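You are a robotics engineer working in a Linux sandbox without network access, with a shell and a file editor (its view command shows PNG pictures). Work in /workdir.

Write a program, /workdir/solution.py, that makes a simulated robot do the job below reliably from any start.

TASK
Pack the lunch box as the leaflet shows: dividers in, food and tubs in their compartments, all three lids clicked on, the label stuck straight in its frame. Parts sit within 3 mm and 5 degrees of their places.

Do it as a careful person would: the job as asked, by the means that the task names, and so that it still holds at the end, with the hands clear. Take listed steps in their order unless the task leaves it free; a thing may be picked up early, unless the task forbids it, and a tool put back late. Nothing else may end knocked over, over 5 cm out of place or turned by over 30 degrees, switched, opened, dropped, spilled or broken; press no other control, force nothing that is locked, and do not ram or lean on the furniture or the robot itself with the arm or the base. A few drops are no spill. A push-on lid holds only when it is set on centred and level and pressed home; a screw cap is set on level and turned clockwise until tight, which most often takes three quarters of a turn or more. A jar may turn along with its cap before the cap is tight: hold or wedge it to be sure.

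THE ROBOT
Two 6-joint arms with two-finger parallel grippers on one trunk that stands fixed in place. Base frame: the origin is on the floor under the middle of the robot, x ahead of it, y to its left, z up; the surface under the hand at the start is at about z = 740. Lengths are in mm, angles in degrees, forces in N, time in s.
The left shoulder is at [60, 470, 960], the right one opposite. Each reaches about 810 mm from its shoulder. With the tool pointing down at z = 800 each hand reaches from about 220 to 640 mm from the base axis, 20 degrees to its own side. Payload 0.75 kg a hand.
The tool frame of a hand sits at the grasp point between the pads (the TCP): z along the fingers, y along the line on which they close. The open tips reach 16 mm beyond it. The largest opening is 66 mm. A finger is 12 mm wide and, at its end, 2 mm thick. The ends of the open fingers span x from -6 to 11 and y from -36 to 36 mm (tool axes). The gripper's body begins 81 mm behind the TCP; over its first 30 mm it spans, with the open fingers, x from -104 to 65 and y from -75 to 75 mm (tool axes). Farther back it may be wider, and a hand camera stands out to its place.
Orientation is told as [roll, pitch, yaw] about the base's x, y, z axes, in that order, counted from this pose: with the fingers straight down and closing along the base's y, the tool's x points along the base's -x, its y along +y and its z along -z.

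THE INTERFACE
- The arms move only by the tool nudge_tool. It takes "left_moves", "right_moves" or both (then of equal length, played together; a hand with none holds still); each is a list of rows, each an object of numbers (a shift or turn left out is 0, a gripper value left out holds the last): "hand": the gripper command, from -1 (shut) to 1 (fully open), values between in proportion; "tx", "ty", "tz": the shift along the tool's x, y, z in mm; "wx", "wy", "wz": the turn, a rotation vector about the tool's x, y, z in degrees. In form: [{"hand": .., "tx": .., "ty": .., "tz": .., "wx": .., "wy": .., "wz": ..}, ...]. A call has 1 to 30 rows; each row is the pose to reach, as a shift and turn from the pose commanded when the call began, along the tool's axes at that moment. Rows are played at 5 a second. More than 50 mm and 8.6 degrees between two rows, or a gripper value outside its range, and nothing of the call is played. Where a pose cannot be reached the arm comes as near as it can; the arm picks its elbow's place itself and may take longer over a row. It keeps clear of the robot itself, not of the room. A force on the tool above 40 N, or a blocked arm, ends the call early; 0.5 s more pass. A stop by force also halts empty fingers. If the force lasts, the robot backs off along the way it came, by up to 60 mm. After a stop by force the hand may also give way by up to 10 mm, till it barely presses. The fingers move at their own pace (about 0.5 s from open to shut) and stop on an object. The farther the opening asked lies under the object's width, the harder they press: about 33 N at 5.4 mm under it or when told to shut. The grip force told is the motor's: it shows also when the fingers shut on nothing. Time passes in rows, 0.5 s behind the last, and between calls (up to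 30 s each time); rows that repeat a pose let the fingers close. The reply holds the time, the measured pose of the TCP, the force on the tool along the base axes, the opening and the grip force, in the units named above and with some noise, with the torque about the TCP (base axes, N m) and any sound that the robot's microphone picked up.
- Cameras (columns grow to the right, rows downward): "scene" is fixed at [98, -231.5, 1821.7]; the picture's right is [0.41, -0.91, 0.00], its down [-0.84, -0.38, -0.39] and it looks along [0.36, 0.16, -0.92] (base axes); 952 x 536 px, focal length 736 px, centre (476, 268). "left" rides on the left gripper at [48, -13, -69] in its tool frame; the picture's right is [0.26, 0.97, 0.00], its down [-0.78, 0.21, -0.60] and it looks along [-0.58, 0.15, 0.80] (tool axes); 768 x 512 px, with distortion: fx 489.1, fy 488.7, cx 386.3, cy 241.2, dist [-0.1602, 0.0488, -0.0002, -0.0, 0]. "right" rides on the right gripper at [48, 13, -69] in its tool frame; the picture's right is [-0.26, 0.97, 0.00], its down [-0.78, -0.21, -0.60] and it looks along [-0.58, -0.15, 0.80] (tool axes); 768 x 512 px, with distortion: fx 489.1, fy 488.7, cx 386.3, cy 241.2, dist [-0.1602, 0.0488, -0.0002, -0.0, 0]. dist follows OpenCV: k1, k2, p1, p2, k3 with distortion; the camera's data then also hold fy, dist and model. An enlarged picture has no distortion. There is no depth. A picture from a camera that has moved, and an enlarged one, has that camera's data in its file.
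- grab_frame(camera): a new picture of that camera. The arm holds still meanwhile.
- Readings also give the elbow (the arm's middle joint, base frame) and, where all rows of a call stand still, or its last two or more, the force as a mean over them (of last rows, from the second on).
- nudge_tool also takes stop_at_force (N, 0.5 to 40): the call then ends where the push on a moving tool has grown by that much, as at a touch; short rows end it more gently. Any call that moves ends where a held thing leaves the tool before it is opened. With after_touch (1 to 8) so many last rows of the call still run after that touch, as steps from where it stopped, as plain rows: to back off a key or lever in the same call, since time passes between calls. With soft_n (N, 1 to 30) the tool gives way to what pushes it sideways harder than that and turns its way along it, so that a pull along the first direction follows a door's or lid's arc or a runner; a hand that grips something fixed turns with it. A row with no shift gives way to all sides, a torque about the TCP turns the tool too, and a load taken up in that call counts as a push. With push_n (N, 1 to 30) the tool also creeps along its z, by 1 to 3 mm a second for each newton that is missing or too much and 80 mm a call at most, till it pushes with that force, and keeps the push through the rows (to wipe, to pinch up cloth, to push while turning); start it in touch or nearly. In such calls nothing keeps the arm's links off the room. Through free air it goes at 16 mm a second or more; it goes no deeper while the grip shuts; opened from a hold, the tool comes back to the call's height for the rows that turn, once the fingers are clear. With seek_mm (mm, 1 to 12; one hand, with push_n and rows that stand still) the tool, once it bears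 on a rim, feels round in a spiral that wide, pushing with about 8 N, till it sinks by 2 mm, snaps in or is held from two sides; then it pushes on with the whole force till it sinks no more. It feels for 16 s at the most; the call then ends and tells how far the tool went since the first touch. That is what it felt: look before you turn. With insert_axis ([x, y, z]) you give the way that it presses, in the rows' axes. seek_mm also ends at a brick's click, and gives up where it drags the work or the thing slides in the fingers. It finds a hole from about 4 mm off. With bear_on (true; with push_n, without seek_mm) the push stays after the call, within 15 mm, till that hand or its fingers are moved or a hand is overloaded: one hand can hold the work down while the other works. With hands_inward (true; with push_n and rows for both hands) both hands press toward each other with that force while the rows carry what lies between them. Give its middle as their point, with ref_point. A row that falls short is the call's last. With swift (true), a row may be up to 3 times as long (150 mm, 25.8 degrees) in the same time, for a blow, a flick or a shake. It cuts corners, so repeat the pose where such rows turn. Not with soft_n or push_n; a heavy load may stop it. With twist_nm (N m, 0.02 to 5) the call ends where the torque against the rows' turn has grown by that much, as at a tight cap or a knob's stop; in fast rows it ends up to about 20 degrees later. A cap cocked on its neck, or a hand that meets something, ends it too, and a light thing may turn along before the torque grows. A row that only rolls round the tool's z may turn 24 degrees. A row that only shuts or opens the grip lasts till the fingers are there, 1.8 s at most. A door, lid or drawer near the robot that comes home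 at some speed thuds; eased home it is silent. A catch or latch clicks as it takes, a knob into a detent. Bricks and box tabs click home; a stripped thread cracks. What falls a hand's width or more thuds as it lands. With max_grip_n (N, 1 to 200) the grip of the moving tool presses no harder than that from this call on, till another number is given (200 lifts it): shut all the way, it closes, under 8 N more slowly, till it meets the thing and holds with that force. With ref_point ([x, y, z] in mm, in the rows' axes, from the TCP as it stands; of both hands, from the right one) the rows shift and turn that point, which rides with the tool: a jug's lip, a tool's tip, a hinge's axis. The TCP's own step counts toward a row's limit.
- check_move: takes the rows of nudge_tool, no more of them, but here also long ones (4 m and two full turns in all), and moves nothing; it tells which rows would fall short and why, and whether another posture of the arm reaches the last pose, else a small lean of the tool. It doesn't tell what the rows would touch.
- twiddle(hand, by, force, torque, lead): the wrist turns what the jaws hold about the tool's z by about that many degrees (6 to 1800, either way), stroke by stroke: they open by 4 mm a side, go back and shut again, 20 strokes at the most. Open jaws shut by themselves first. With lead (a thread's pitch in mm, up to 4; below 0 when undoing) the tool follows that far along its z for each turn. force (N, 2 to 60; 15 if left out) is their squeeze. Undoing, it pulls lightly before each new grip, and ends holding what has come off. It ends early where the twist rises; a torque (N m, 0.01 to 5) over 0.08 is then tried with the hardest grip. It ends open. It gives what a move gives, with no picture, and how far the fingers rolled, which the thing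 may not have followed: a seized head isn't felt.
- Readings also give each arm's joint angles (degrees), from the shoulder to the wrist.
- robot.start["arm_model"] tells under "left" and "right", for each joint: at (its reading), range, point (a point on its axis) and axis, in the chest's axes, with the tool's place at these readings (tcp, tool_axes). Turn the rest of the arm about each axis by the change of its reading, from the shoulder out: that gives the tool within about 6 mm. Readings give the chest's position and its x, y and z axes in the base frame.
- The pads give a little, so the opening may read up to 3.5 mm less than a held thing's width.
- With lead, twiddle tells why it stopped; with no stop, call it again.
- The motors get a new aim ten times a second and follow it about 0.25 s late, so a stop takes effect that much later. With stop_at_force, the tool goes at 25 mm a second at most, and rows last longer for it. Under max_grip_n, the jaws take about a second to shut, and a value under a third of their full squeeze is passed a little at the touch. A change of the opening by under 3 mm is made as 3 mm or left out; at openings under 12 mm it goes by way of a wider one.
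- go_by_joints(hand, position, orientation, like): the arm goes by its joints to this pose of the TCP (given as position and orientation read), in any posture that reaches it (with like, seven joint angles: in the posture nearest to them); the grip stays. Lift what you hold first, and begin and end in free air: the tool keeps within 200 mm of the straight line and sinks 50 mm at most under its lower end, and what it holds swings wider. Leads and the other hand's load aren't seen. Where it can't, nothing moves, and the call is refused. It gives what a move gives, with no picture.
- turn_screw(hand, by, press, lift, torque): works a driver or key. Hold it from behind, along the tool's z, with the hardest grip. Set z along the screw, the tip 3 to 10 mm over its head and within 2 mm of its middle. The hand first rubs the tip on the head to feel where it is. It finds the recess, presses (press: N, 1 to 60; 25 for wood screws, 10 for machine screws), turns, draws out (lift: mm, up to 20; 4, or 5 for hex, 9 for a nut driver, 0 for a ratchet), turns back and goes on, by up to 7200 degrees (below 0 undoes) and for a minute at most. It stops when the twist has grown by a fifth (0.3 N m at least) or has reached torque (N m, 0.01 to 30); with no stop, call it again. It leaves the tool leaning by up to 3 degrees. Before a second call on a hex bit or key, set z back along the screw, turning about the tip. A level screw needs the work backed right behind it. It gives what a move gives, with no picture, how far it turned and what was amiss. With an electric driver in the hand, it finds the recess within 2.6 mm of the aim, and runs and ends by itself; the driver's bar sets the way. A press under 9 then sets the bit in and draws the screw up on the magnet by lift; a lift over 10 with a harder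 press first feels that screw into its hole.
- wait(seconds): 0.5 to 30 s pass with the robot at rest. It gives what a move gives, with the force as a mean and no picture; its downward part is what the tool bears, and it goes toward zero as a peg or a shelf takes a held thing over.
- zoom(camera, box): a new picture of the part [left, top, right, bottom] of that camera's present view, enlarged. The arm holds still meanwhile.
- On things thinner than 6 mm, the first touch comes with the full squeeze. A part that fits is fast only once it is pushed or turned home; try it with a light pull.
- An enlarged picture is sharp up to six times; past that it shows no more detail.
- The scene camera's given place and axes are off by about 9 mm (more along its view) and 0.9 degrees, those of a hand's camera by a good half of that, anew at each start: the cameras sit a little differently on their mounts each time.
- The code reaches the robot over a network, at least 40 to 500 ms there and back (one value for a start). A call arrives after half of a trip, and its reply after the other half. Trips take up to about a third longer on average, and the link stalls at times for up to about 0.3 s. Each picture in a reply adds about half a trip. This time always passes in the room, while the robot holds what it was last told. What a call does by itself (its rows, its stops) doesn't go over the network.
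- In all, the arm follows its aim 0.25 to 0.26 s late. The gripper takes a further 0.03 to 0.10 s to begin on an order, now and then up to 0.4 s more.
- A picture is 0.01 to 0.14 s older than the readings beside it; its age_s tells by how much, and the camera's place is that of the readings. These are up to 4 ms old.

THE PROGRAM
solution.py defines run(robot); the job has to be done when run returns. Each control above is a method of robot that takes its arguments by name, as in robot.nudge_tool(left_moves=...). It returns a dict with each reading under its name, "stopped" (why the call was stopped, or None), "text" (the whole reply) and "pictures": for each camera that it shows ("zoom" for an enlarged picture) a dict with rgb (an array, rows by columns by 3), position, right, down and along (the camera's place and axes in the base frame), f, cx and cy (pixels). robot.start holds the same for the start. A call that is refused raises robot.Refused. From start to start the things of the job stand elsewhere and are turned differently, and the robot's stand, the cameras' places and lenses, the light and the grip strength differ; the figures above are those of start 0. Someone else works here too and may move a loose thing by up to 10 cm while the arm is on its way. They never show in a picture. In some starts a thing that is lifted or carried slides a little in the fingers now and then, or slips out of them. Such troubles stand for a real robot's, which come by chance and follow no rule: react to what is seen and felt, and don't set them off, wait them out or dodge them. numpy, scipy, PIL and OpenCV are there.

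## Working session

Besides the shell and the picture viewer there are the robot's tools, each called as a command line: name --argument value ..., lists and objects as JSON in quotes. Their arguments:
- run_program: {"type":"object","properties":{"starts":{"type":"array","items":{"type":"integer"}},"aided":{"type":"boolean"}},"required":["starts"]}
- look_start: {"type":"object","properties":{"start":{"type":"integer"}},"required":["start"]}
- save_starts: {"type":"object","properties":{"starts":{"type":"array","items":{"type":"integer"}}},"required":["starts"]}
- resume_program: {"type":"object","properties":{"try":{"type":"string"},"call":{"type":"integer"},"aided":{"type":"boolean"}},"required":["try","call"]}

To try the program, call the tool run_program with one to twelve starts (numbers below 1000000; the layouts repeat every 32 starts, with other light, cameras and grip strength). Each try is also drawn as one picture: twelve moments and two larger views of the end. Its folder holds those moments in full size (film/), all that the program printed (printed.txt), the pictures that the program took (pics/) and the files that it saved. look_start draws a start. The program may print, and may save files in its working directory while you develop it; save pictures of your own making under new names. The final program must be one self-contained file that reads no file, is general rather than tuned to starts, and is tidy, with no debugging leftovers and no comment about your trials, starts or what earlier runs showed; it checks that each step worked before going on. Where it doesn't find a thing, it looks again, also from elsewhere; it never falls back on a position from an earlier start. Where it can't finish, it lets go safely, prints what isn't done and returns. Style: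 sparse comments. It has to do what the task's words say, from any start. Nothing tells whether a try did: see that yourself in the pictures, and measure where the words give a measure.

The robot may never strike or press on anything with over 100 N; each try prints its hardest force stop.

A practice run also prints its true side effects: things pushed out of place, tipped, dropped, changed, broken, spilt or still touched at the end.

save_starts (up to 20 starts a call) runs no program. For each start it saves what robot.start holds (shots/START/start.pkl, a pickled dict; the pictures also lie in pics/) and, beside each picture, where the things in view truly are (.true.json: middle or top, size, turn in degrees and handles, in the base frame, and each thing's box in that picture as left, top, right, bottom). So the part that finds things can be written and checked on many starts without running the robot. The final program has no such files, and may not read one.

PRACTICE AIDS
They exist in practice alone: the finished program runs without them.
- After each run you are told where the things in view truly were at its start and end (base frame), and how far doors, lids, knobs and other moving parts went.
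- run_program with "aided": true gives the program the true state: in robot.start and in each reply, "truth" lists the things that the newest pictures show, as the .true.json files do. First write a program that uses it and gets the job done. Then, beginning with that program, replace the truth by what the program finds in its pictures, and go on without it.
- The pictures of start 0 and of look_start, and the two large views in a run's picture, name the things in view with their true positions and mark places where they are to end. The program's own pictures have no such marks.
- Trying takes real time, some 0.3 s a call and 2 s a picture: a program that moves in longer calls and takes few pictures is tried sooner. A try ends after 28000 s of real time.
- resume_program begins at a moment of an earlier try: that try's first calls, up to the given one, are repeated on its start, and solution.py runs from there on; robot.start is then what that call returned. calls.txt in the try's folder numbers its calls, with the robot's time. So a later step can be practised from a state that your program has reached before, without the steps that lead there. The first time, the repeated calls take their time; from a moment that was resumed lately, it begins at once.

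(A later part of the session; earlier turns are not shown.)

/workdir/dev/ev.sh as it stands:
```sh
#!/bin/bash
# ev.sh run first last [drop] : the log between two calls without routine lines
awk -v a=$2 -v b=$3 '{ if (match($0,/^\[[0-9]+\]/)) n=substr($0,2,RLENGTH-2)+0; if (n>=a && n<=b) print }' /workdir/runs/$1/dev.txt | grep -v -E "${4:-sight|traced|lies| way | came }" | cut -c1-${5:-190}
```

run_program --starts '[0,13,21,12,22,24]' --aided true

```text
start 0: the program ran to its end; ended at 374 s after 160 calls; force stops 0; side effects: none; picture: runs/046_start0/film.png
truly, at the start (base frame, mm): cream lunch box middle [429.0, -148.0, 765.0], turned -93.0 degrees; long divider middle [673.0, -144.0, 766.0], turned -76.0 degrees; short divider middle [605.0, -161.0, 766.0], turned -76.0 degrees; short divider middle [639.0, -153.0, 766.0], turned -76.0 degrees; small croquette middle [427.0, 293.0, 759.0], turned -94.0 degrees; glazed rib middle [419.0, 194.0, 758.0], turned -94.0 degrees; rice roll slice middle [412.0, 99.0, 755.0], turned -94.0 degrees; rice roll slice middle [336.0, 105.0, 755.0], turned -94.0 degrees; chicken bite middle [350.0, 304.0, 758.0], turned -94.0 degrees; chicken bite middle [345.0, 237.0, 758.0], turned -94.0 degrees; chicken bite middle [339.0, 170.0, 758.0], turned -94.0 degrees; radish tub middle [718.0, 197.0, 755.0], turned 111.0 degrees; sauce tub middle [574.0, 187.0, 755.0], turned 140.0 degrees; lunch box label middle [577.0, -442.0, 815.0], turned -83.0 degrees; round tub lid middle [609.0, 66.0, 745.0], turned 114.0 degrees; round tub lid middle [578.0, 283.0, 745.0], turned -166.0 degrees
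truly, at the end (base frame, mm): cream lunch box middle [426.0, -147.0, 765.0], turned -95.0 degrees; long divider middle [426.0, -147.0, 764.0], turned -95.0 degrees; short divider middle [430.0, -107.0, 764.0], turned -5.0 degrees; short divider middle [423.0, -188.0, 764.0], turned -5.0 degrees; small croquette middle [427.0, 293.0, 759.0], turned -94.0 degrees; glazed rib middle [419.0, 194.0, 758.0], turned -94.0 degrees; rice roll slice middle [412.0, 99.0, 755.0], turned -94.0 degrees; rice roll slice middle [336.0, 105.0, 755.0], turned -94.0 degrees; chicken bite middle [350.0, 304.0, 758.0], turned -94.0 degrees; chicken bite middle [345.0, 237.0, 758.0], turned -94.0 degrees; chicken bite middle [339.0, 170.0, 758.0], turned -94.0 degrees; radish tub middle [718.0, 197.0, 755.0], turned 111.0 degrees; sauce tub middle [574.0, 187.0, 755.0], turned 140.0 degrees; lunch box label middle [577.0, -442.0, 815.0], turned -83.0 degrees; round tub lid middle [609.0, 66.0, 745.0], turned 114.0 degrees; round tub lid middle [578.0, 283.0, 745.0], turned -166.0 degrees

start 13: the program ran to its end; ended at 389 s after 200 calls; force stops 0; side effects: none; picture: runs/046_start13/film.png
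truly, at the start (base frame, mm): cream lunch box middle [301.0, -120.0, 765.0], turned -101.0 degrees; long divider middle [571.0, -221.0, 766.0], turned -101.0 degrees; short divider middle [502.0, -207.0, 766.0], turned -101.0 degrees; short divider middle [536.0, -214.0, 766.0], turned -101.0 degrees; small croquette middle [306.0, 319.0, 759.0], turned -83.0 degrees; glazed rib middle [318.0, 220.0, 758.0], turned -83.0 degrees; rice roll slice middle [329.0, 126.0, 755.0], turned -83.0 degrees; rice roll slice middle [254.0, 117.0, 755.0], turned -83.0 degrees; chicken bite middle [228.0, 314.0, 758.0], turned -83.0 degrees; chicken bite middle [236.0, 248.0, 758.0], turned -83.0 degrees; chicken bite middle [244.0, 181.0, 758.0], turned -83.0 degrees; radish tub middle [540.0, 58.0, 755.0], turned -78.0 degrees; sauce tub middle [656.0, 165.0, 755.0], turned 135.0 degrees; lunch box label middle [529.0, -416.0, 815.0], turned -112.0 degrees; round tub lid middle [443.0, 373.0, 745.0], turned 81.0 degrees; round tub lid middle [494.0, 222.0, 745.0], turned -2.0 degrees
truly, at the end (base frame, mm): cream lunch box middle [307.0, -117.0, 765.0], turned -102.0 degrees; long divider middle [307.0, -117.0, 764.0], turned -102.0 degrees; short divider middle [298.0, -157.0, 764.0], turned 168.0 degrees; short divider middle [315.0, -78.0, 764.0], turned -12.0 degrees; small croquette middle [306.0, 319.0, 759.0], turned -83.0 degrees; glazed rib middle [318.0, 220.0, 758.0], turned -83.0 degrees; rice roll slice middle [329.0, 126.0, 755.0], turned -83.0 degrees; rice roll slice middle [254.0, 117.0, 755.0], turned -83.0 degrees; chicken bite middle [228.0, 314.0, 758.0], turned -83.0 degrees; chicken bite middle [236.0, 248.0, 758.0], turned -83.0 degrees; chicken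 bite middle [244.0, 181.0, 758.0], turned -83.0 degrees; radish tub middle [540.0, 58.0, 755.0], turned -78.0 degrees; sauce tub middle [656.0, 165.0, 755.0], turned 135.0 degrees; lunch box label middle [529.0, -416.0, 815.0], turned -112.0 degrees; round tub lid middle [443.0, 373.0, 745.0], turned 81.0 degrees; round tub lid middle [494.0, 222.0, 745.0], turned -2.0 degrees

start 21: the program ran to its end; ended at 390 s after 218 calls; force stops 0; side effects: none; picture: runs/046_start21/film.png
truly, at the start (base frame, mm): cream lunch box middle [371.0, -240.0, 765.0], turned -174.0 degrees; long divider middle [615.0, -265.0, 766.0], turned -91.0 degrees; short divider middle [545.0, -264.0, 766.0], turned -91.0 degrees; short divider middle [580.0, -265.0, 766.0], turned -91.0 degrees; small croquette middle [340.0, 223.0, 759.0], turned -87.0 degrees; glazed rib middle [346.0, 124.0, 758.0], turned -87.0 degrees; rice roll slice middle [351.0, 28.0, 755.0], turned -87.0 degrees; rice roll slice middle [276.0, 24.0, 755.0], turned -87.0 degrees; chicken bite middle [262.0, 223.0, 758.0], turned -87.0 degrees; chicken bite middle [266.0, 156.0, 758.0], turned -87.0 degrees; chicken bite middle [270.0, 89.0, 758.0], turned -87.0 degrees; radish tub middle [468.0, -76.0, 755.0], turned 165.0 degrees; sauce tub middle [525.0, 219.0, 755.0], turned -106.0 degrees; lunch box label middle [578.0, -523.0, 815.0], turned -122.0 degrees; round tub lid middle [595.0, -12.0, 745.0], turned -165.0 degrees; round tub lid middle [605.0, 97.0, 745.0], turned -150.0 degrees
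truly, at the end (base frame, mm): cream lunch box middle [370.0, -245.0, 765.0], turned -179.0 degrees; long divider middle [370.0, -245.0, 764.0], turned 1.0 degrees; short divider middle [411.0, -244.0, 764.0], turned -89.0 degrees; short divider middle [329.0, -245.0, 764.0], turned -89.0 degrees; small croquette middle [340.0, 223.0, 759.0], turned -87.0 degrees; glazed rib middle [346.0, 124.0, 758.0], turned -87.0 degrees; rice roll slice middle [351.0, 28.0, 755.0], turned -87.0 degrees; rice roll slice middle [276.0, 24.0, 755.0], turned -87.0 degrees; chicken bite middle [262.0, 223.0, 758.0], turned -87.0 degrees; chicken bite middle [266.0, 156.0, 758.0], turned -87.0 degrees; chicken bite middle [270.0, 89.0, 758.0], turned -87.0 degrees; radish tub middle [468.0, -76.0, 755.0], turned 165.0 degrees; sauce tub middle [525.0, 219.0, 755.0], turned -106.0 degrees; lunch box label middle [578.0, -523.0, 815.0], turned -122.0 degrees; round tub lid middle [595.0, -12.0, 745.0], turned -165.0 degrees; round tub lid middle [605.0, 97.0, 745.0], turned -150.0 degrees

start 12: the program ran to its end; ended at 329 s after 169 calls; force stops 0; side effects: none; picture: runs/046_start12/film.png
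truly, at the start (base frame, mm): cream lunch box middle [342.0, -215.0, 765.0], turned -88.0 degrees; long divider middle [560.0, -216.0, 766.0], turned -87.0 degrees; short divider middle [490.0, -220.0, 766.0], turned -87.0 degrees; short divider middle [525.0, -218.0, 766.0], turned -87.0 degrees; small croquette middle [323.0, 202.0, 759.0], turned -94.0 degrees; glazed rib middle [316.0, 102.0, 758.0], turned -94.0 degrees; rice roll slice middle [308.0, 7.0, 755.0], turned -94.0 degrees; rice roll slice middle [233.0, 13.0, 755.0], turned -94.0 degrees; chicken bite middle [246.0, 212.0, 758.0], turned -94.0 degrees; chicken bite middle [241.0, 145.0, 758.0], turned -94.0 degrees; chicken bite middle [236.0, 79.0, 758.0], turned -94.0 degrees; radish tub middle [448.0, -43.0, 755.0], turned -2.0 degrees; sauce tub middle [530.0, -7.0, 755.0], turned 124.0 degrees; lunch box label middle [450.0, -484.0, 815.0], turned -121.0 degrees; round tub lid middle [551.0, 159.0, 745.0], turned -109.0 degrees; round tub lid middle [455.0, 97.0, 745.0], turned 156.0 degrees
truly, at the end (base frame, mm): cream lunch box middle [351.0, -214.0, 765.0], turned -89.0 degrees; long divider middle [351.0, -214.0, 764.0], turned -89.0 degrees; short divider middle [352.0, -254.0, 764.0], turned -179.0 degrees; short divider middle [350.0, -173.0, 764.0], turned -179.0 degrees; small croquette middle [323.0, 202.0, 759.0], turned -94.0 degrees; glazed rib middle [316.0, 102.0, 758.0], turned -94.0 degrees; rice roll slice middle [308.0, 7.0, 755.0], turned -94.0 degrees; rice roll slice middle [233.0, 13.0, 755.0], turned -94.0 degrees; chicken bite middle [246.0, 212.0, 758.0], turned -94.0 degrees; chicken bite middle [241.0, 145.0, 758.0], turned -94.0 degrees; chicken bite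 middle [236.0, 79.0, 758.0], turned -94.0 degrees; radish tub middle [448.0, -43.0, 755.0], turned -2.0 degrees; sauce tub middle [530.0, -7.0, 755.0], turned 124.0 degrees; lunch box label middle [450.0, -484.0, 815.0], turned -121.0 degrees; round tub lid middle [551.0, 159.0, 745.0], turned -109.0 degrees; round tub lid middle [455.0, 97.0, 745.0], turned 156.0 degrees

start 22: the program ran to its end; ended at 408 s after 219 calls; force stops 0; side effects: none; picture: runs/046_start22/film.png
truly, at the start (base frame, mm): cream lunch box middle [383.0, -81.0, 765.0], turned -92.0 degrees; long divider middle [582.0, -108.0, 766.0], turned -95.0 degrees; short divider middle [513.0, -102.0, 766.0], turned -95.0 degrees; short divider middle [548.0, -105.0, 766.0], turned -95.0 degrees; small croquette middle [358.0, 306.0, 759.0], turned -89.0 degrees; glazed rib middle [360.0, 206.0, 758.0], turned -89.0 degrees; rice roll slice middle [362.0, 111.0, 755.0], turned -89.0 degrees; rice roll slice middle [286.0, 109.0, 755.0], turned -89.0 degrees; chicken bite middle [280.0, 308.0, 758.0], turned -89.0 degrees; chicken bite middle [282.0, 242.0, 758.0], turned -89.0 degrees; chicken bite middle [283.0, 175.0, 758.0], turned -89.0 degrees; radish tub middle [564.0, 52.0, 755.0], turned -92.0 degrees; sauce tub middle [548.0, 356.0, 755.0], turned -15.0 degrees; lunch box label middle [546.0, -396.0, 815.0], turned -77.0 degrees; round tub lid middle [505.0, 171.0, 745.0], turned 72.0 degrees; round tub lid middle [666.0, 270.0, 745.0], turned -7.0 degrees
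truly, at the end (base frame, mm): cream lunch box middle [369.0, -72.0, 765.0], turned -93.0 degrees; long divider middle [369.0, -72.0, 764.0], turned -93.0 degrees; short divider middle [370.0, -112.0, 787.0], turned 176.0 degrees; short divider middle [372.0, -31.0, 764.0], turned 177.0 degrees; small croquette middle [358.0, 306.0, 759.0], turned -89.0 degrees; glazed rib middle [360.0, 206.0, 758.0], turned -89.0 degrees; rice roll slice middle [362.0, 111.0, 755.0], turned -89.0 degrees; rice roll slice middle [286.0, 109.0, 755.0], turned -89.0 degrees; chicken bite middle [280.0, 308.0, 758.0], turned -89.0 degrees; chicken bite middle [282.0, 242.0, 758.0], turned -89.0 degrees; chicken bite middle [283.0, 175.0, 758.0], turned -89.0 degrees; radish tub middle [564.0, 52.0, 755.0], turned -92.0 degrees; sauce tub middle [548.0, 356.0, 755.0], turned -15.0 degrees; lunch box label middle [546.0, -396.0, 815.0], turned -77.0 degrees; round tub lid middle [505.0, 171.0, 745.0], turned 72.0 degrees; round tub lid middle [666.0, 270.0, 745.0], turned -7.0 degrees

start 24: the program ran to its end; ended at 421 s after 222 calls; force stops 0; side effects: none; picture: runs/046_start24/film.png
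truly, at the start (base frame, mm): cream lunch box middle [364.0, -117.0, 765.0], turned -90.0 degrees; long divider middle [592.0, -184.0, 766.0], turned -101.0 degrees; short divider middle [523.0, -171.0, 766.0], turned -101.0 degrees; short divider middle [557.0, -177.0, 766.0], turned -101.0 degrees; small croquette middle [353.0, 308.0, 759.0], turned -84.0 degrees; glazed rib middle [364.0, 209.0, 758.0], turned -84.0 degrees; rice roll slice middle [375.0, 114.0, 755.0], turned -84.0 degrees; rice roll slice middle [299.0, 106.0, 755.0], turned -84.0 degrees; chicken bite middle [275.0, 304.0, 758.0], turned -84.0 degrees; chicken bite middle [283.0, 237.0, 758.0], turned -84.0 degrees; chicken bite middle [290.0, 171.0, 758.0], turned -84.0 degrees; radish tub middle [479.0, 132.0, 755.0], turned 10.0 degrees; sauce tub middle [500.0, 217.0, 755.0], turned 21.0 degrees; lunch box label middle [547.0, -416.0, 815.0], turned -118.0 degrees; round tub lid middle [515.0, -19.0, 745.0], turned 0.0 degrees; round tub lid middle [568.0, 92.0, 745.0], turned -139.0 degrees
truly, at the end (base frame, mm): cream lunch box middle [340.0, -98.0, 765.0], turned -83.0 degrees; long divider middle [340.0, -98.0, 764.0], turned -83.0 degrees; short divider middle [345.0, -138.0, 764.0], turned -173.0 degrees; short divider middle [335.0, -58.0, 764.0], turned -173.0 degrees; small croquette middle [353.0, 308.0, 759.0], turned -84.0 degrees; glazed rib middle [364.0, 209.0, 758.0], turned -84.0 degrees; rice roll slice middle [375.0, 114.0, 755.0], turned -84.0 degrees; rice roll slice middle [299.0, 106.0, 755.0], turned -84.0 degrees; chicken bite middle [275.0, 304.0, 758.0], turned -84.0 degrees; chicken bite middle [283.0, 237.0, 758.0], turned -84.0 degrees; chicken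 bite middle [290.0, 171.0, 758.0], turned -84.0 degrees; radish tub middle [479.0, 132.0, 755.0], turned 10.0 degrees; sauce tub middle [500.0, 217.0, 755.0], turned 21.0 degrees; lunch box label middle [547.0, -416.0, 815.0], turned -118.0 degrees; round tub lid middle [515.0, -19.0, 745.0], turned 0.0 degrees; round tub lid middle [568.0, 92.0, 745.0], turned -139.0 degrees
```

```bash
cd /workdir; for s in 0 13 21 12 22 24; do echo == $s; grep -E "inject|mishap|DONE|FAILED|<call|pivoted|lies" runs/046_start$s/dev.txt | cut -c1-110; done; dev/ev.sh 046_start22 150 220 "sight|traced| way | came " 140
```

```text
== 0
[79]    pivoted -0.6 fit 0.97 vis 0.32 [([429.0, -148.0, 765.0], -93.0, 0)]
[79]    inject [-2.  -0.7  1.5] -0.958925180135269
[93]    lies long divider 0.89 [-0.    0.47] ('true', array([-1., -0.,  0.]), 0, 0)
[108]    pivoted 0.7 fit 0.98 vis 0.29 [([432.0, -113.0, 846.0], -3.0, 0)]
[108]    inject [-2.  -0.7 -1.5] 1.3481359885431135
[125]    lies long divider 0.90 [0.   0.49] ('true', array([0., 0., 0.]), 0, 0)
[125]    lies short divider 0.90 [-0.2  0. ] ('true', array([-0.1,  0. ,  0. ]), 0, 0)
[139]    pivoted 0.2 fit 1.00 vis 0.33 [([425.0, -191.0, 849.0], -4.0, 1)]
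[139]    inject [-2.  -0.7  1.5] 1.3481359885431135
[160]    lies long divider 0.92 [0.   0.68] ('true', array([0., 0., 0.]), 0, 0)
[160]    lies short divider 0.90 [-0.47  0.  ] ('true', array([-0.2,  0.3,  0. ]), 0, 0)
[160]    lies short divider 0.90 [0.58 0.  ] ('true', array([1.1, 0.8, 0. ]), 0, 0)
DONE
== 13
[79]    pivoted -0.4 fit 0.94 vis 0.33 [([304.0, -120.0, 849.0], -101.0, 1)]
[79]    inject [ 2.  -0.7 -1.5] -0.958925180135269
[91]    mishap the right hand met something on its way down
[96]    mishap the box has moved
[99]    pivoted 6.3 fit 0.87 vis 0.31 [([290.0, -133.0, 842.0], -104.0, 7)]
[99]    inject [ 2.   0.7 -1.5] -0.958925180135269
[118]    lies long divider 0.91 [-0.   -0.34] ('true', array([0., 0., 0.]), 0, 0)
[132]    pivoted 0.7 fit 1.00 vis 0.14 [([307.0, -86.0, 848.0], -13.0, 1)]
[132]    inject [ 2.   0.7 -1.5] 1.3481359885431135
[140]    mishap the right hand met something on its way down
[143]    pivoted -1.8 fit 1.00 vis 0.14 [([305.0, -88.0, 835.0], -13.0, 3)]
[143]    inject [-2.   0.7 -1.5] -1.3481359885431135
[159]    lies long divider 0.90 [ 0.   -0.15] ('true', array([0., 0., 0.]), 0, 0)
[159]    lies short divider 0.90 [-0.44  0.  ] ('true', array([-0.6,  0.1,  0. ]), 1, 0)
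[173]    pivoted 8.8 fit 0.90 vis 0.14 [([288.0, -158.0, 838.0], 170.0, 10)]
[173]    inject [2.  0.7 1.5] 1.3481359885431135
[176]    mishap the short divider doesn't go between its guides
[179]    pivoted 9.0 fit 0.90 vis 0.15 [([288.0, -155.0, 839.0], 170.0, 10)]
[179]    inject [ 2.  -0.7 -1.5] 1.3481359885431135
[200]    lies long divider 0.90 [ 0.   -0.12] ('true', array([0., 0., 0.]), 0, 0)
[200]    lies short divider 0.90 [-0.7  0. ] ('true', array([ 0.2, -0.1,  0. ]), 0, 0)
[200]    lies short divider 0.91 [ 0.36 -0.  ] ('true', array([ 1. , -0.7,  0. ]), 0, 0)
DONE
== 21
[79]    pivoted -0.8 fit 0.98 vis 0.28 [([371.0, -240.0, 765.0], -174.0, 0)]
[79]    inject [2.  0.7 1.5] 0.958925180135269
[93]    lies long divider 0.91 [0.   0.12] ('true', array([0., 0., 0.]), 0, 0)
[107]    pivoted -0.5 fit 0.95 vis 0.23 [([326.0, -246.0, 846.0], -85.0, 1)]
[107]    inject [-2.   0.7  1.5] -1.3481359885431135
[119]    mishap the right hand met something on its way down
[122]    pivoted -1.3 fit 0.96 vis 0.21 [([325.0, -246.0, 842.0], -85.0, 1)]
[122]    inject [-2.   0.7  1.5] -1.3481359885431135
[132]    mishap the right hand met something on its way down
[135]    pivoted 9.9 fit 0.95 vis 0.22 [([324.0, -245.0, 832.0], -86.0, 11)]
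[135]    inject [-2.   0.7 -1.5] 1.3481359885431135
[153]    lies long divider 0.90 [ 0.   -0.24] ('true', array([0., 0., 0.]), 0, 0)
[153]    lies short divider 0.92 [0.07 0.  ] ('true', array([-1. ,  0.9,  0. ]), 0, 0)
[157]    mishap the short divider isn't where it was
[159]    lies long divider 0.91 [ 0.   -0.23] ('true', array([0., 0., 0.]), 0, 0)
[159]    lies short divider 0.92 [0.06 0.  ] ('true', array([-1. ,  0.9,  0. ]), 0, 0)
[174]    pivoted 0.2 fit 0.97 vis 0.27 [([408.0, -227.0, 849.0], -86.0, 1)]
[174]    inject [ 2.   0.7 -1.5] -1.3481359885431135
[184]    mishap the right hand met something on its way down
[187]    pivoted -5.4 fit 0.98 vis 0.27 [([401.0, -230.0, 831.0], -86.0, 5)]
[187]    inject [ 2.  -0.7  1.5] 1.3481359885431135
[197]    mishap the right hand met something on its way down
[200]    pivoted -16.4 fit 0.86 vis 0.25 [([405.0, -232.0, 835.0], -86.0, 16)]
[200]    inject [ 2.  -0.7 -1.5] 1.3481359885431135
[218]    lies long divider 0.90 [0.   0.04] ('true', array([0., 0., 0.]), 0, 0)
[218]    lies short divider 0.92 [-0.31 -0.  ] ('true', array([-1. ,  0.5,  0. ]), 0, 0)
[218]    lies short divider 0.91 [1.31 0.  ] ('true', array([1. , 0.5, 0. ]), 0, 0)
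DONE
== 12
[79]    pivoted -2.2 fit 0.90 vis 0.11 [([342.0, -213.0, 849.0], -88.0, 1)]
[79]    inject [-2.  -0.7 -1.5] 0.958925180135269
[95]    lies long divider 0.93 [0.   0.42] ('true', array([1., 1., 0.]), 0, 0)
[109]    pivoted 1.1 fit 0.91 vis 0.16 [([342.0, -173.0, 848.0], -180.0, 0)]
[109]    inject [ 2.   0.7 -1.5] -1.3481359885431135
[124]    lies long divider 0.93 [0.   0.16] ('true', array([0., 0., 0.]), 0, 0)
[124]    lies short divider 0.97 [-0.44  0.  ] ('true', array([-0. ,  0.3,  0. ]), 0, 0)
[137]    pivoted 0.8 fit 0.99 vis 0.22 [([350.0, -252.0, 848.0], -178.0, 1)]
[137]    inject [2.  0.7 1.5] -1.3481359885431135
[148]    mishap the right hand met something on its way down
[151]    pivoted -6.1 fit 1.00 vis 0.24 [([350.0, -250.0, 838.0], -179.0, 5)]
[151]    inject [-2.  -0.7  1.5] 1.3481359885431135
[169]    lies long divider 0.93 [0.  0.3] ('true', array([0., 0., 0.]), 0, 0)
[169]    lies short divider 0.98 [-0.1 -0. ] ('true', array([-1. , -0.3,  0. ]), 0, 0)
[169]    lies short divider 0.94 [0.47 0.  ] ('true', array([0. , 0.4, 0. ]), 0, 0)
DONE
== 22
[81]    pivoted -0.7 fit 0.96 vis 0.35 [([382.0, -82.0, 846.0], -91.0, 1)]
[81]    inject [-2.   0.7  1.5] -0.958925180135269
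[96]    lies long divider 0.92 [-0.   -0.12] ('true', array([0., 0., 0.]), 0, 0)
[110]    pivoted 1.4 fit 0.91 vis 0.15 [([387.0, -40.0, 846.0], 179.0, 1)]
[110]    inject [-2.   0.7 -1.5] -1.3481359885431135
[125]    lies long divider 0.93 [ 0.   -0.09] ('true', array([ 0., -1.,  0.]), 0, 0)
[125]    lies short divider 0.97 [-0.03  0.  ] ('true', array([ 0. , -0.1,  0. ]), 0, 0)
[139]    pivoted 0.9 fit 0.93 vis 0.13 [([381.0, -122.0, 844.0], 180.0, 0)]
[139]    inject [2.  0.7 1.5] -1.3481359885431135
[149]    mishap the right hand met something on its way down
[152]    pivoted -1.8 fit 0.91 vis 0.14 [([381.0, -122.0, 836.0], 179.0, 4)]
[152]    inject [2.  0.7 1.5] 1.3481359885431135
[161]    mishap the right hand met something on its way down
[164]    pivoted -2.9 fit 0.95 vis 0.12 [([379.0, -126.0, 841.0], 179.0, 5)]
[164]    inject [-2.  -0.7  1.5] -1.3481359885431135
[174]    mishap the right hand met something on its way down
[177]    pivoted -11.8 fit 0.98 vis 0.15 [([375.0, -128.0, 834.0], 178.0, 15)]
[177]    inject [ 2.   0.7 -1.5] -1.3481359885431135
[188]    mishap the right hand met something on its way down
[191]    pivoted -14.2 fit 0.98 vis 0.14 [([368.0, -127.0, 839.0], 178.0, 15)]
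[191]    inject [-2.   0.7 -1.5] 1.3481359885431135
[200]    mishap the right hand met something on its way down
[203]    pivoted -13.5 fit 0.91 vis 0.14 [([367.0, -123.0, 841.0], 179.0, 15)]
[203]    inject [ 2.  -0.7 -1.5] 1.3481359885431135
[215]    mishap the right hand met something on its way down
FAILED the short divider doesn't go into its place
    c.pack(c.things[:3]); print('DONE')
   <call 216 t=400.4> stopped in row 5 (right hand): the force on the tool changed by as much as was asked; th
== 24
[80]    pivoted -0.6 fit 0.97 vis 0.32 [([364.0, -116.0, 847.0], -90.0, 1)]
[80]    inject [2.  0.7 1.5] 0.958925180135269
[96]    lies long divider 0.93 [-0.    0.57] ('true', array([0., 0., 0.]), 0, 0)
[112]    pivoted 0.5 fit 0.92 vis 0.22 [([366.0, -72.0, 846.0], 179.0, 1)]
[112]    inject [-2.   0.7  1.5] 1.3481359885431135
[121]    mishap the right hand met something on its way down
[124]    pivoted -5.4 fit 0.94 vis 0.21 [([366.0, -72.0, 838.0], 179.0, 5)]
[124]    inject [ 2.  -0.7 -1.5] -1.3481359885431135
[147]    mishap the right hand met something on its way down
[150]    pivoted -2.6 fit 0.98 vis 0.20 [([361.0, -70.0, 839.0], -180.0, 3)]
[150]    inject [ 2.   0.7 -1.5] -1.3481359885431135
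[160]    mishap the right hand met something on its way down
[163]    pivoted -15.5 fit 0.99 vis 0.20 [([357.0, -64.0, 839.0], -178.0, 16)]
[163]    inject [-2.   0.7  1.5] 1.3481359885431135
[174]    mishap the right hand met something on its way down
[177]    pivoted -1.6 fit 1.00 vis 0.19 [([350.0, -65.0, 836.0], -177.0, 1)]
[177]    inject [-2.   0.7 -1.5] -1.3481359885431135
[192]    lies long divider 0.90 [0.   0.38] ('true', array([0., 0., 0.]), 0, 0)
[192]    lies short divider 0.91 [-0.58  0.  ] ('true', array([-1.2,  0.1,  0. ]), -1, 0)
[206]    pivoted 1.6 fit 0.97 vis 0.19 [([345.0, -138.0, 846.0], -175.0, 0)]
[206]    inject [ 2.  -0.7  1.5] -1.3481359885431135
[222]    lies long divider 0.91 [0.   0.39] ('true', array([0., 0., 0.]), 0, 0)
[222]    lies short divider 0.91 [-0.58  0.  ] ('true', array([-0.3, -0.2,  0. ]), 0, 0)
[222]    lies short divider 0.94 [0.33 0.  ] ('true', array([0.3, 0.2, 0. ]), 0, 0)
DONE
[152]    trim [-0.53 -0.22 -0.5  -0.04  0.11 -0.08] 113 124
[152]    pivoted -1.8 fit 0.91 vis 0.14 [([381.0, -122.0, 836.0], 179.0, 4)]
[152]    inject [2.  0.7 1.5] 1.3481359885431135
[157]       slot 1 [-0.69 -0.28 -2.24 -0.26  0.5   0.1 ] [0.1 0.4 3. ]
[158]       slot 1 [ 2.33 -1.95 -1.14 -0.18  0.28 -0.19] [ 5.5  5.4 -2.6]
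[159]       slot 1 [-0.92 -1.62 -2.96 -0.54  0.43  0.41] [-4.4 -5.2  1. ]
[160]       slot 1 [-0.87 -1.4  -2.98 -0.22  0.35  0.41] [-4.8 -4.6  1.5]
[161]       lower [ 0.44  2.32  8.3   0.36 -0.08  0.32] [-7.3 -7.4 16.9]
[164]    trim [ 0.14 -0.07  0.29  0.01 -0.06  0.01] 115 130
[164]    pivoted -2.9 fit 0.95 vis 0.12 [([379.0, -126.0, 841.0], 179.0, 5)]
[164]    inject [-2.  -0.7  1.5] -1.3481359885431135
[168]       slot 1 [-0.85 -0.74 -1.59 -0.25  0.15  0.14] [0.  0.7 2.8]
[169]       slot 1 [ 1.39 -0.66  0.59  0.03 -0.28 -0.22] [ 5.5  4.5 -1.8]
[170]       slot 1 [ 0.13 -1.09 -0.13 -0.4   0.07  0.07] [-3.9 -5.1  1.8]
[171]       slot 1 [ 1.4   1.23  2.38  0.28 -0.41  0.08] [-3.1 -2.8  5.4]
[172]       lower [ 1.3   2.09  3.71  0.59 -0.41  0.18] [-2.4 -0.7  7.4]
[173]       lower [ 1.4   0.47  4.85  0.19 -0.21  0.08] [-1.5 -1.2 15.1]
[174]       lower [ 3.02  2.66 16.03  0.78 -0.72 -0.11] [-4.4 -7.5 30.7]
[177]    trim [-0.07  0.02  0.17  0.02 -0.   -0.  ] 114 124
[177]    pivoted -11.8 fit 0.98 vis 0.15 [([375.0, -128.0, 834.0], 178.0, 15)]
[177]    inject [ 2.   0.7 -1.5] -1.3481359885431135
[182]       slot 1 [-0.33 -1.84 -5.22 -0.73  0.44 -0.21] [1.6 0.3 2. ]
[183]       slot 1 [ 1.02 -0.74 -2.84 -0.45  0.12 -0.18] [ 5.   6.1 -3.3]
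[184]       slot 1 [-0.64 -1.64 -4.   -0.8  -0.04  0.06] [-3.9 -5.2  1.2]
[185]       slot 1 [-0.74 -1.79 -4.5  -0.59  0.4  -0.02] [-4.4 -5.5  1.8]
[186]       lower [-1.12 -0.73 -4.08 -0.59  0.4  -0.03] [-0.4 -1.7  4.3]
[187]       lower [-0.42 -0.03  3.84 -0.19  0.19  0.18] [-1.3 -1.7 14.6]
[188]       lower [ 3.    3.55 12.79  0.98 -0.74  0.09] [-2.4 -3.6 28.5]
[191]    trim [ 0.02 -0.12 -0.43 -0.01 -0.02 -0.  ] 104 118
[191]    pivoted -14.2 fit 0.98 vis 0.14 [([368.0, -127.0, 839.0], 178.0, 15)]
[191]    inject [-2.   0.7 -1.5] 1.3481359885431135
[194]       slot 1 [-0.51 -0.13 -4.43 -0.07 -0.02  0.14] [1.2 0.4 2.6]
[195]       slot 1 [ 1.12 -2.03 -3.21 -0.47  0.09 -0.11] [ 6.1  6.3 -2.8]
[196]       slot 1 [-1.02 -1.   -4.76 -0.72  0.54  0.02] [-3.2 -5.8  1.5]
[197]       slot 1 [-0.21 -0.78 -4.64 -0.21  0.25  0.12] [-1.8 -0.1  2.2]
[198]       lower [-0.81 -0.37 -3.92 -0.2   0.35  0.12] [-3.7 -2.6  4.4]
[199]       lower [ 0.    0.72  3.25 -0.02  0.14 -0.08] [-1.3 -2.6 14. ]
[200]       lower [ 2.13  3.1  11.99  0.64 -0.6  -0.07] [-5.6 -5.7 25.3]
[203]    trim [-0.22  0.01  0.05  0.    0.    0.01] 113 124
[203]    pivoted -13.5 fit 0.91 vis 0.14 [([367.0, -123.0, 841.0], 179.0, 15)]
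[203]    inject [ 2.  -0.7 -1.5] 1.3481359885431135
[209]       slot 1 [-1.17  0.31 -4.9  -0.34  0.39  0.13] [0.8 1.7 2.4]
[210]       slot 1 [ 0.66 -0.91 -2.42 -0.08  0.06 -0.13] [ 6.1  5.2 -2.3]
[211]       slot 1 [-1.1  -1.4  -4.57 -0.44  0.22  0.05] [-5.5 -4.   1.2]
[212]       slot 1 [-0.19 -0.97 -3.88 -0.21  0.24  0.25] [-4.3 -3.4  1.6]
[213]       lower [ 0.22 -0.01 -3.36 -0.31  0.25  0.15] [-5.1 -5.8  1.7]
[214]       lower [ 1.73  1.37  3.35  0.07 -0.08  0.25] [ 0.6  0.4 12.8]
[215]       lower [ 2.63  2.67 12.15  0.63 -0.53 -0.04] [-0.7 -3.8 25.7]
FAILED the short divider doesn't go into its place
Traceback (most recent call last):
  File "solution.py", line 2387, in run
    c.pack(c.things[:3]); print('DONE')
    ~~~~~~^^^^^^^^^^^^^^
  File "solution.py", line 2020, in pack
    self.fetch(thing)
    ~~~~~~~~~~^^^^^^^
  File "solution.py", line 1973, in fetch
    if self.move(thing, aside) or aside and not thing.box:
       ~~~~~~~~~^^^^^^^^^^^^^^
  File "solution.py", line 1934, in move
    boxed = self.deliver(thing, plan, held, boxed)
  File "solution.py", line 1957, in deliver
    raise Failed("the %s doesn't go into its place" % kind.name)
<run_path>.Failed: the short divider doesn't go into its place
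   <call 216 t=400.4> stopped in row 5 (right hand): the force on the tool changed by as much as was asked; the commanded pose now lies on t
real 630 s, cpu 55 s, sim 407.7
```

```bash
cd /workdir; dev/ev.sh 046_start22 126 152 "sight|traced" 140; dev/ev.sh 046_start12 137 170 "sight|traced" 140;  dev/ev.sh 046_start24 112 150 "sight|traced" 140
```

```text
[126] short divider right boxed cost 3.5 lean 0 [ 380.19 -122.79  744.  ] [ 37.19  57.55  49.18  -0.02  72.45 -47.56] [49.7  35.83 92.48  0.
[127]       way [ 1.94  0.69 -6.76 -0.09  0.38 -0.28]
[128]       came [ 0.49 -2.19 -5.52 -0.47  0.47  0.15]
[129]    spot [-0.24  0.02 -0.06]
[133]       lower [ 0.3   0.14 -1.08 -0.02  0.21 -0.1 ] [-0.2 -1.1  2.7]
[135]    grip [ 1.1   0.24 -1.19 -0.04  0.01  0.  ] width 1.8 force 32.6
[136]       way [ 0.14 -0.54  1.29  0.1  -0.32 -0.18]
[137]       came [-0.95 -2.15 -1.25 -0.35 -0.07 -0.27]
[139]    trim [ 0.54 -0.31 -0.27 -0.03 -0.07  0.03] 117 132
[139]    pivoted 0.9 fit 0.93 vis 0.13 [([381.0, -122.0, 844.0], 180.0, 0)]
[139]    inject [2.  0.7 1.5] -1.3481359885431135
[144]       slot 1 [ 0.56 -0.25  1.04  0.18 -0.28  0.02] [1.1 0.1 2.5]
[145]       slot 1 [ 1.62  1.22  2.93  0.27 -0.49 -0.07] [ 5.   5.1 -1.8]
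[146]       slot 1 [ 0.16  0.47  1.77  0.24 -0.66  0.31] [-3.3 -2.9  2.1]
[147]       slot 1 [ 0.41  1.18  4.26  0.24 -0.62  0.5 ] [-5.5 -4.   3.8]
[148]       lower [ 0.33  3.27  4.39  0.44 -0.82  0.51] [-5.  -5.2  5. ]
[149]       lower [ 1.02  3.68 12.29  0.84 -0.72  0.21] [-3.4 -2.6 20.2]
[149]    mishap the right hand met something on its way down
[150]       came [ -0.61  -2.68 -11.6   -0.66   0.87  -0.65]
[152]    trim [-0.53 -0.22 -0.5  -0.04  0.11 -0.08] 113 124
[152]    pivoted -1.8 fit 0.91 vis 0.14 [([381.0, -122.0, 836.0], 179.0, 4)]
[152]    inject [2.  0.7 1.5] 1.3481359885431135
[137]    trim [ 0.02 -0.55 -0.31 -0.05  0.05 -0.15] 88 91
[137]    pivoted 0.8 fit 0.99 vis 0.22 [([350.0, -252.0, 848.0], -178.0, 1)]
[137]    inject [2.  0.7 1.5] -1.3481359885431135
[141]       slot -1 [ 2.2   0.98  3.96  0.35 -0.37 -0.09] [-0.7 -0.2  7.5]
[142]       slot -1 [-0.89  2.5   3.16  0.18 -0.07  0.07] [-7.3 -3.1  5.8]
[143]       slot -1 [ 1.56  3.08  4.36  0.34 -0.33  0.12] [4. 3. 1.]
[144]       slot -1 [ 2.24  3.27  9.77  0.52 -0.26  0.19] [-2.7 -0.3 21.2]
[146]       slot -1 [ 1.46  2.5   3.35  0.29 -0.28  0.31] [4.  3.3 1.7]
[147]       slot -1 [ 1.55  2.87  4.72  0.24 -0.52  0.23] [-1.6 -0.4  7.3]
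[148]       lower [ 1.59  0.62  8.34  0.33 -0.52  0.64] [-3.3 -2.  15.9]
[148]    mishap the right hand met something on its way down
[149]       came [-0.26  0.91 -5.6  -0.01  0.16 -1.  ]
[151]    trim [ 0.05  0.18  0.28 -0.   -0.05  0.14] 102 103
[151]    pivoted -6.1 fit 1.00 vis 0.24 [([350.0, -250.0, 838.0], -179.0, 5)]
[151]    inject [-2.  -0.7  1.5] 1.3481359885431135
[157]       slot 1 [ 1.03 -0.17 -1.08 -0.29 -0.11 -0.05] [1.2 0.8 2.5]
[158]       slot 1 [ 2.94 -0.53 -1.16 -0.03 -0.32 -0.09] [ 7.1  3.1 -2.4]
[159]       slot 1 [-1.49 -0.8  -2.02 -0.3   0.02 -0.22] [-5.4 -4.   2.2]
[160]       slot 1 [-1.98 -1.01 -2.63 -0.45  0.43 -0.19] [-3.5 -2.8  1. ]
[161]       lower [-0.01 -0.13 -1.26 -0.41  0.19 -0.27] [0.6 0.8 2.7]
[162]       lower [-1.65 -0.09 -2.76 -0.05  0.33  0.12] [-2.8 -1.3  1.4]
[163]       lower [-0.71  0.74  1.59  0.02  0.11  0.08] [-7.  -3.8  5.3]
[165]    release [-4.13 -0.15 -0.51  0.21 -0.19 -1.3 ] [-3.3 -1.6  1.9]
[169]    lies long divider 0.93 [0.  0.3] ('true', array([0., 0., 0.]), 0, 0)
[169]    lies short divider 0.98 [-0.1 -0. ] ('true', array([-1. , -0.3,  0. ]), 0, 0)
[169]    lies short divider 0.94 [0.47 0.  ] ('true', array([0. , 0.4, 0. ]), 0, 0)
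DONE
real 475 s, cpu 51 s, sim 328.7
[112]    trim [ 0.13 -0.03 -0.01 -0.01 -0.03  0.04] 106 112
[112]    pivoted 0.5 fit 0.92 vis 0.22 [([366.0, -72.0, 846.0], 179.0, 1)]
[112]    inject [-2.   0.7  1.5] 1.3481359885431135
[116]       slot 1 [ 0.14 -0.88  0.19  0.27 -0.46  0.03] [-0.5  0.7  1.8]
[117]       slot 1 [ 0.91 -2.67  1.28 -0.05 -0.56 -0.21] [ 5.6  6.1 -3. ]
[118]       slot 1 [ 0.84 -1.21  2.48 -0.19 -0.62  0.04] [-3.6 -4.2  3.5]
[119]       slot 1 [ 1.86  1.2   5.05  0.5  -0.99  0.04] [-2.9 -3.9  4.5]
[120]       lower [-0.24  1.22  5.42  0.3  -0.6   0.14] [-3.  -4.1  5.5]
[121]       lower [ 1.29  3.11 13.05  0.9  -0.69  0.24] [-8.8 -8.6 19.5]
[121]    mishap the right hand met something on its way down
[122]       came [ 0.16 -1.51 -9.56 -0.58  0.6  -0.02]
[124]    trim [ 0.25 -0.17  0.03 -0.02 -0.03 -0.  ] 105 113
[124]    pivoted -5.4 fit 0.94 vis 0.21 [([366.0, -72.0, 838.0], 179.0, 5)]
[124]    inject [ 2.  -0.7 -1.5] -1.3481359885431135
[133]       slot 1 [-1.71 -1.42 -3.31 -0.21  0.2   0.17] [-0.7 -0.2  1.9]
[134]       slot 1 [ 2.37 -1.75 -1.73 -0.39 -0.31 -0.04] [ 4.6  6.  -2.7]
[135]       slot 1 [ 0.62 -0.85  1.35 -0.2  -0.54 -0.08] [-3.6 -4.9  3.8]
[136]       slot 1 [ 0.69  0.47  6.26  0.16 -0.69 -0.31] [-5.7 -6.6  9.2]
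[138]       slot 1 [ 0.75 -1.57  0.36 -0.03 -0.33  0.11] [-5.4 -7.6  3.6]
[139]       slot 1 [ 1.91  0.16  6.07  0.24 -0.49  0.09] [-5.1 -6.8 10. ]
[141]       slot 1 [ 0.9  -1.93  0.35 -0.21 -0.25  0.01] [-4.7 -7.1  3.4]
[142]       slot 1 [ 1.46 -0.23  5.96  0.18 -0.7  -0.22] [-5.3 -8.4  9.6]
[144]       slot 1 [-0.98 -1.96 -2.35 -0.42 -0.26  0.23] [-5.4 -6.6  0.8]
[145]       slot 1 [-2.31 -1.94 -1.92 -0.28  0.07  0.31] [-4.6 -5.7  1. ]
[146]       lower [-1.47  0.53  0.8  -0.09  0.08  0.28] [-5.7 -6.   4.4]
[147]       lower [-0.84  3.07  9.91  0.73 -0.17  0.31] [-5.  -6.2 15.3]
[147]    mishap the right hand met something on its way down
[148]       came [ 0.62 -2.21 -7.94 -0.26  0.02  0.34]
[150]    trim [-0.13  0.21 -0.17  0.05  0.03 -0.03] 100 109
[150]    pivoted -2.6 fit 0.98 vis 0.20 [([361.0, -70.0, 839.0], -180.0, 3)]
[150]    inject [ 2.   0.7 -1.5] -1.3481359885431135
```

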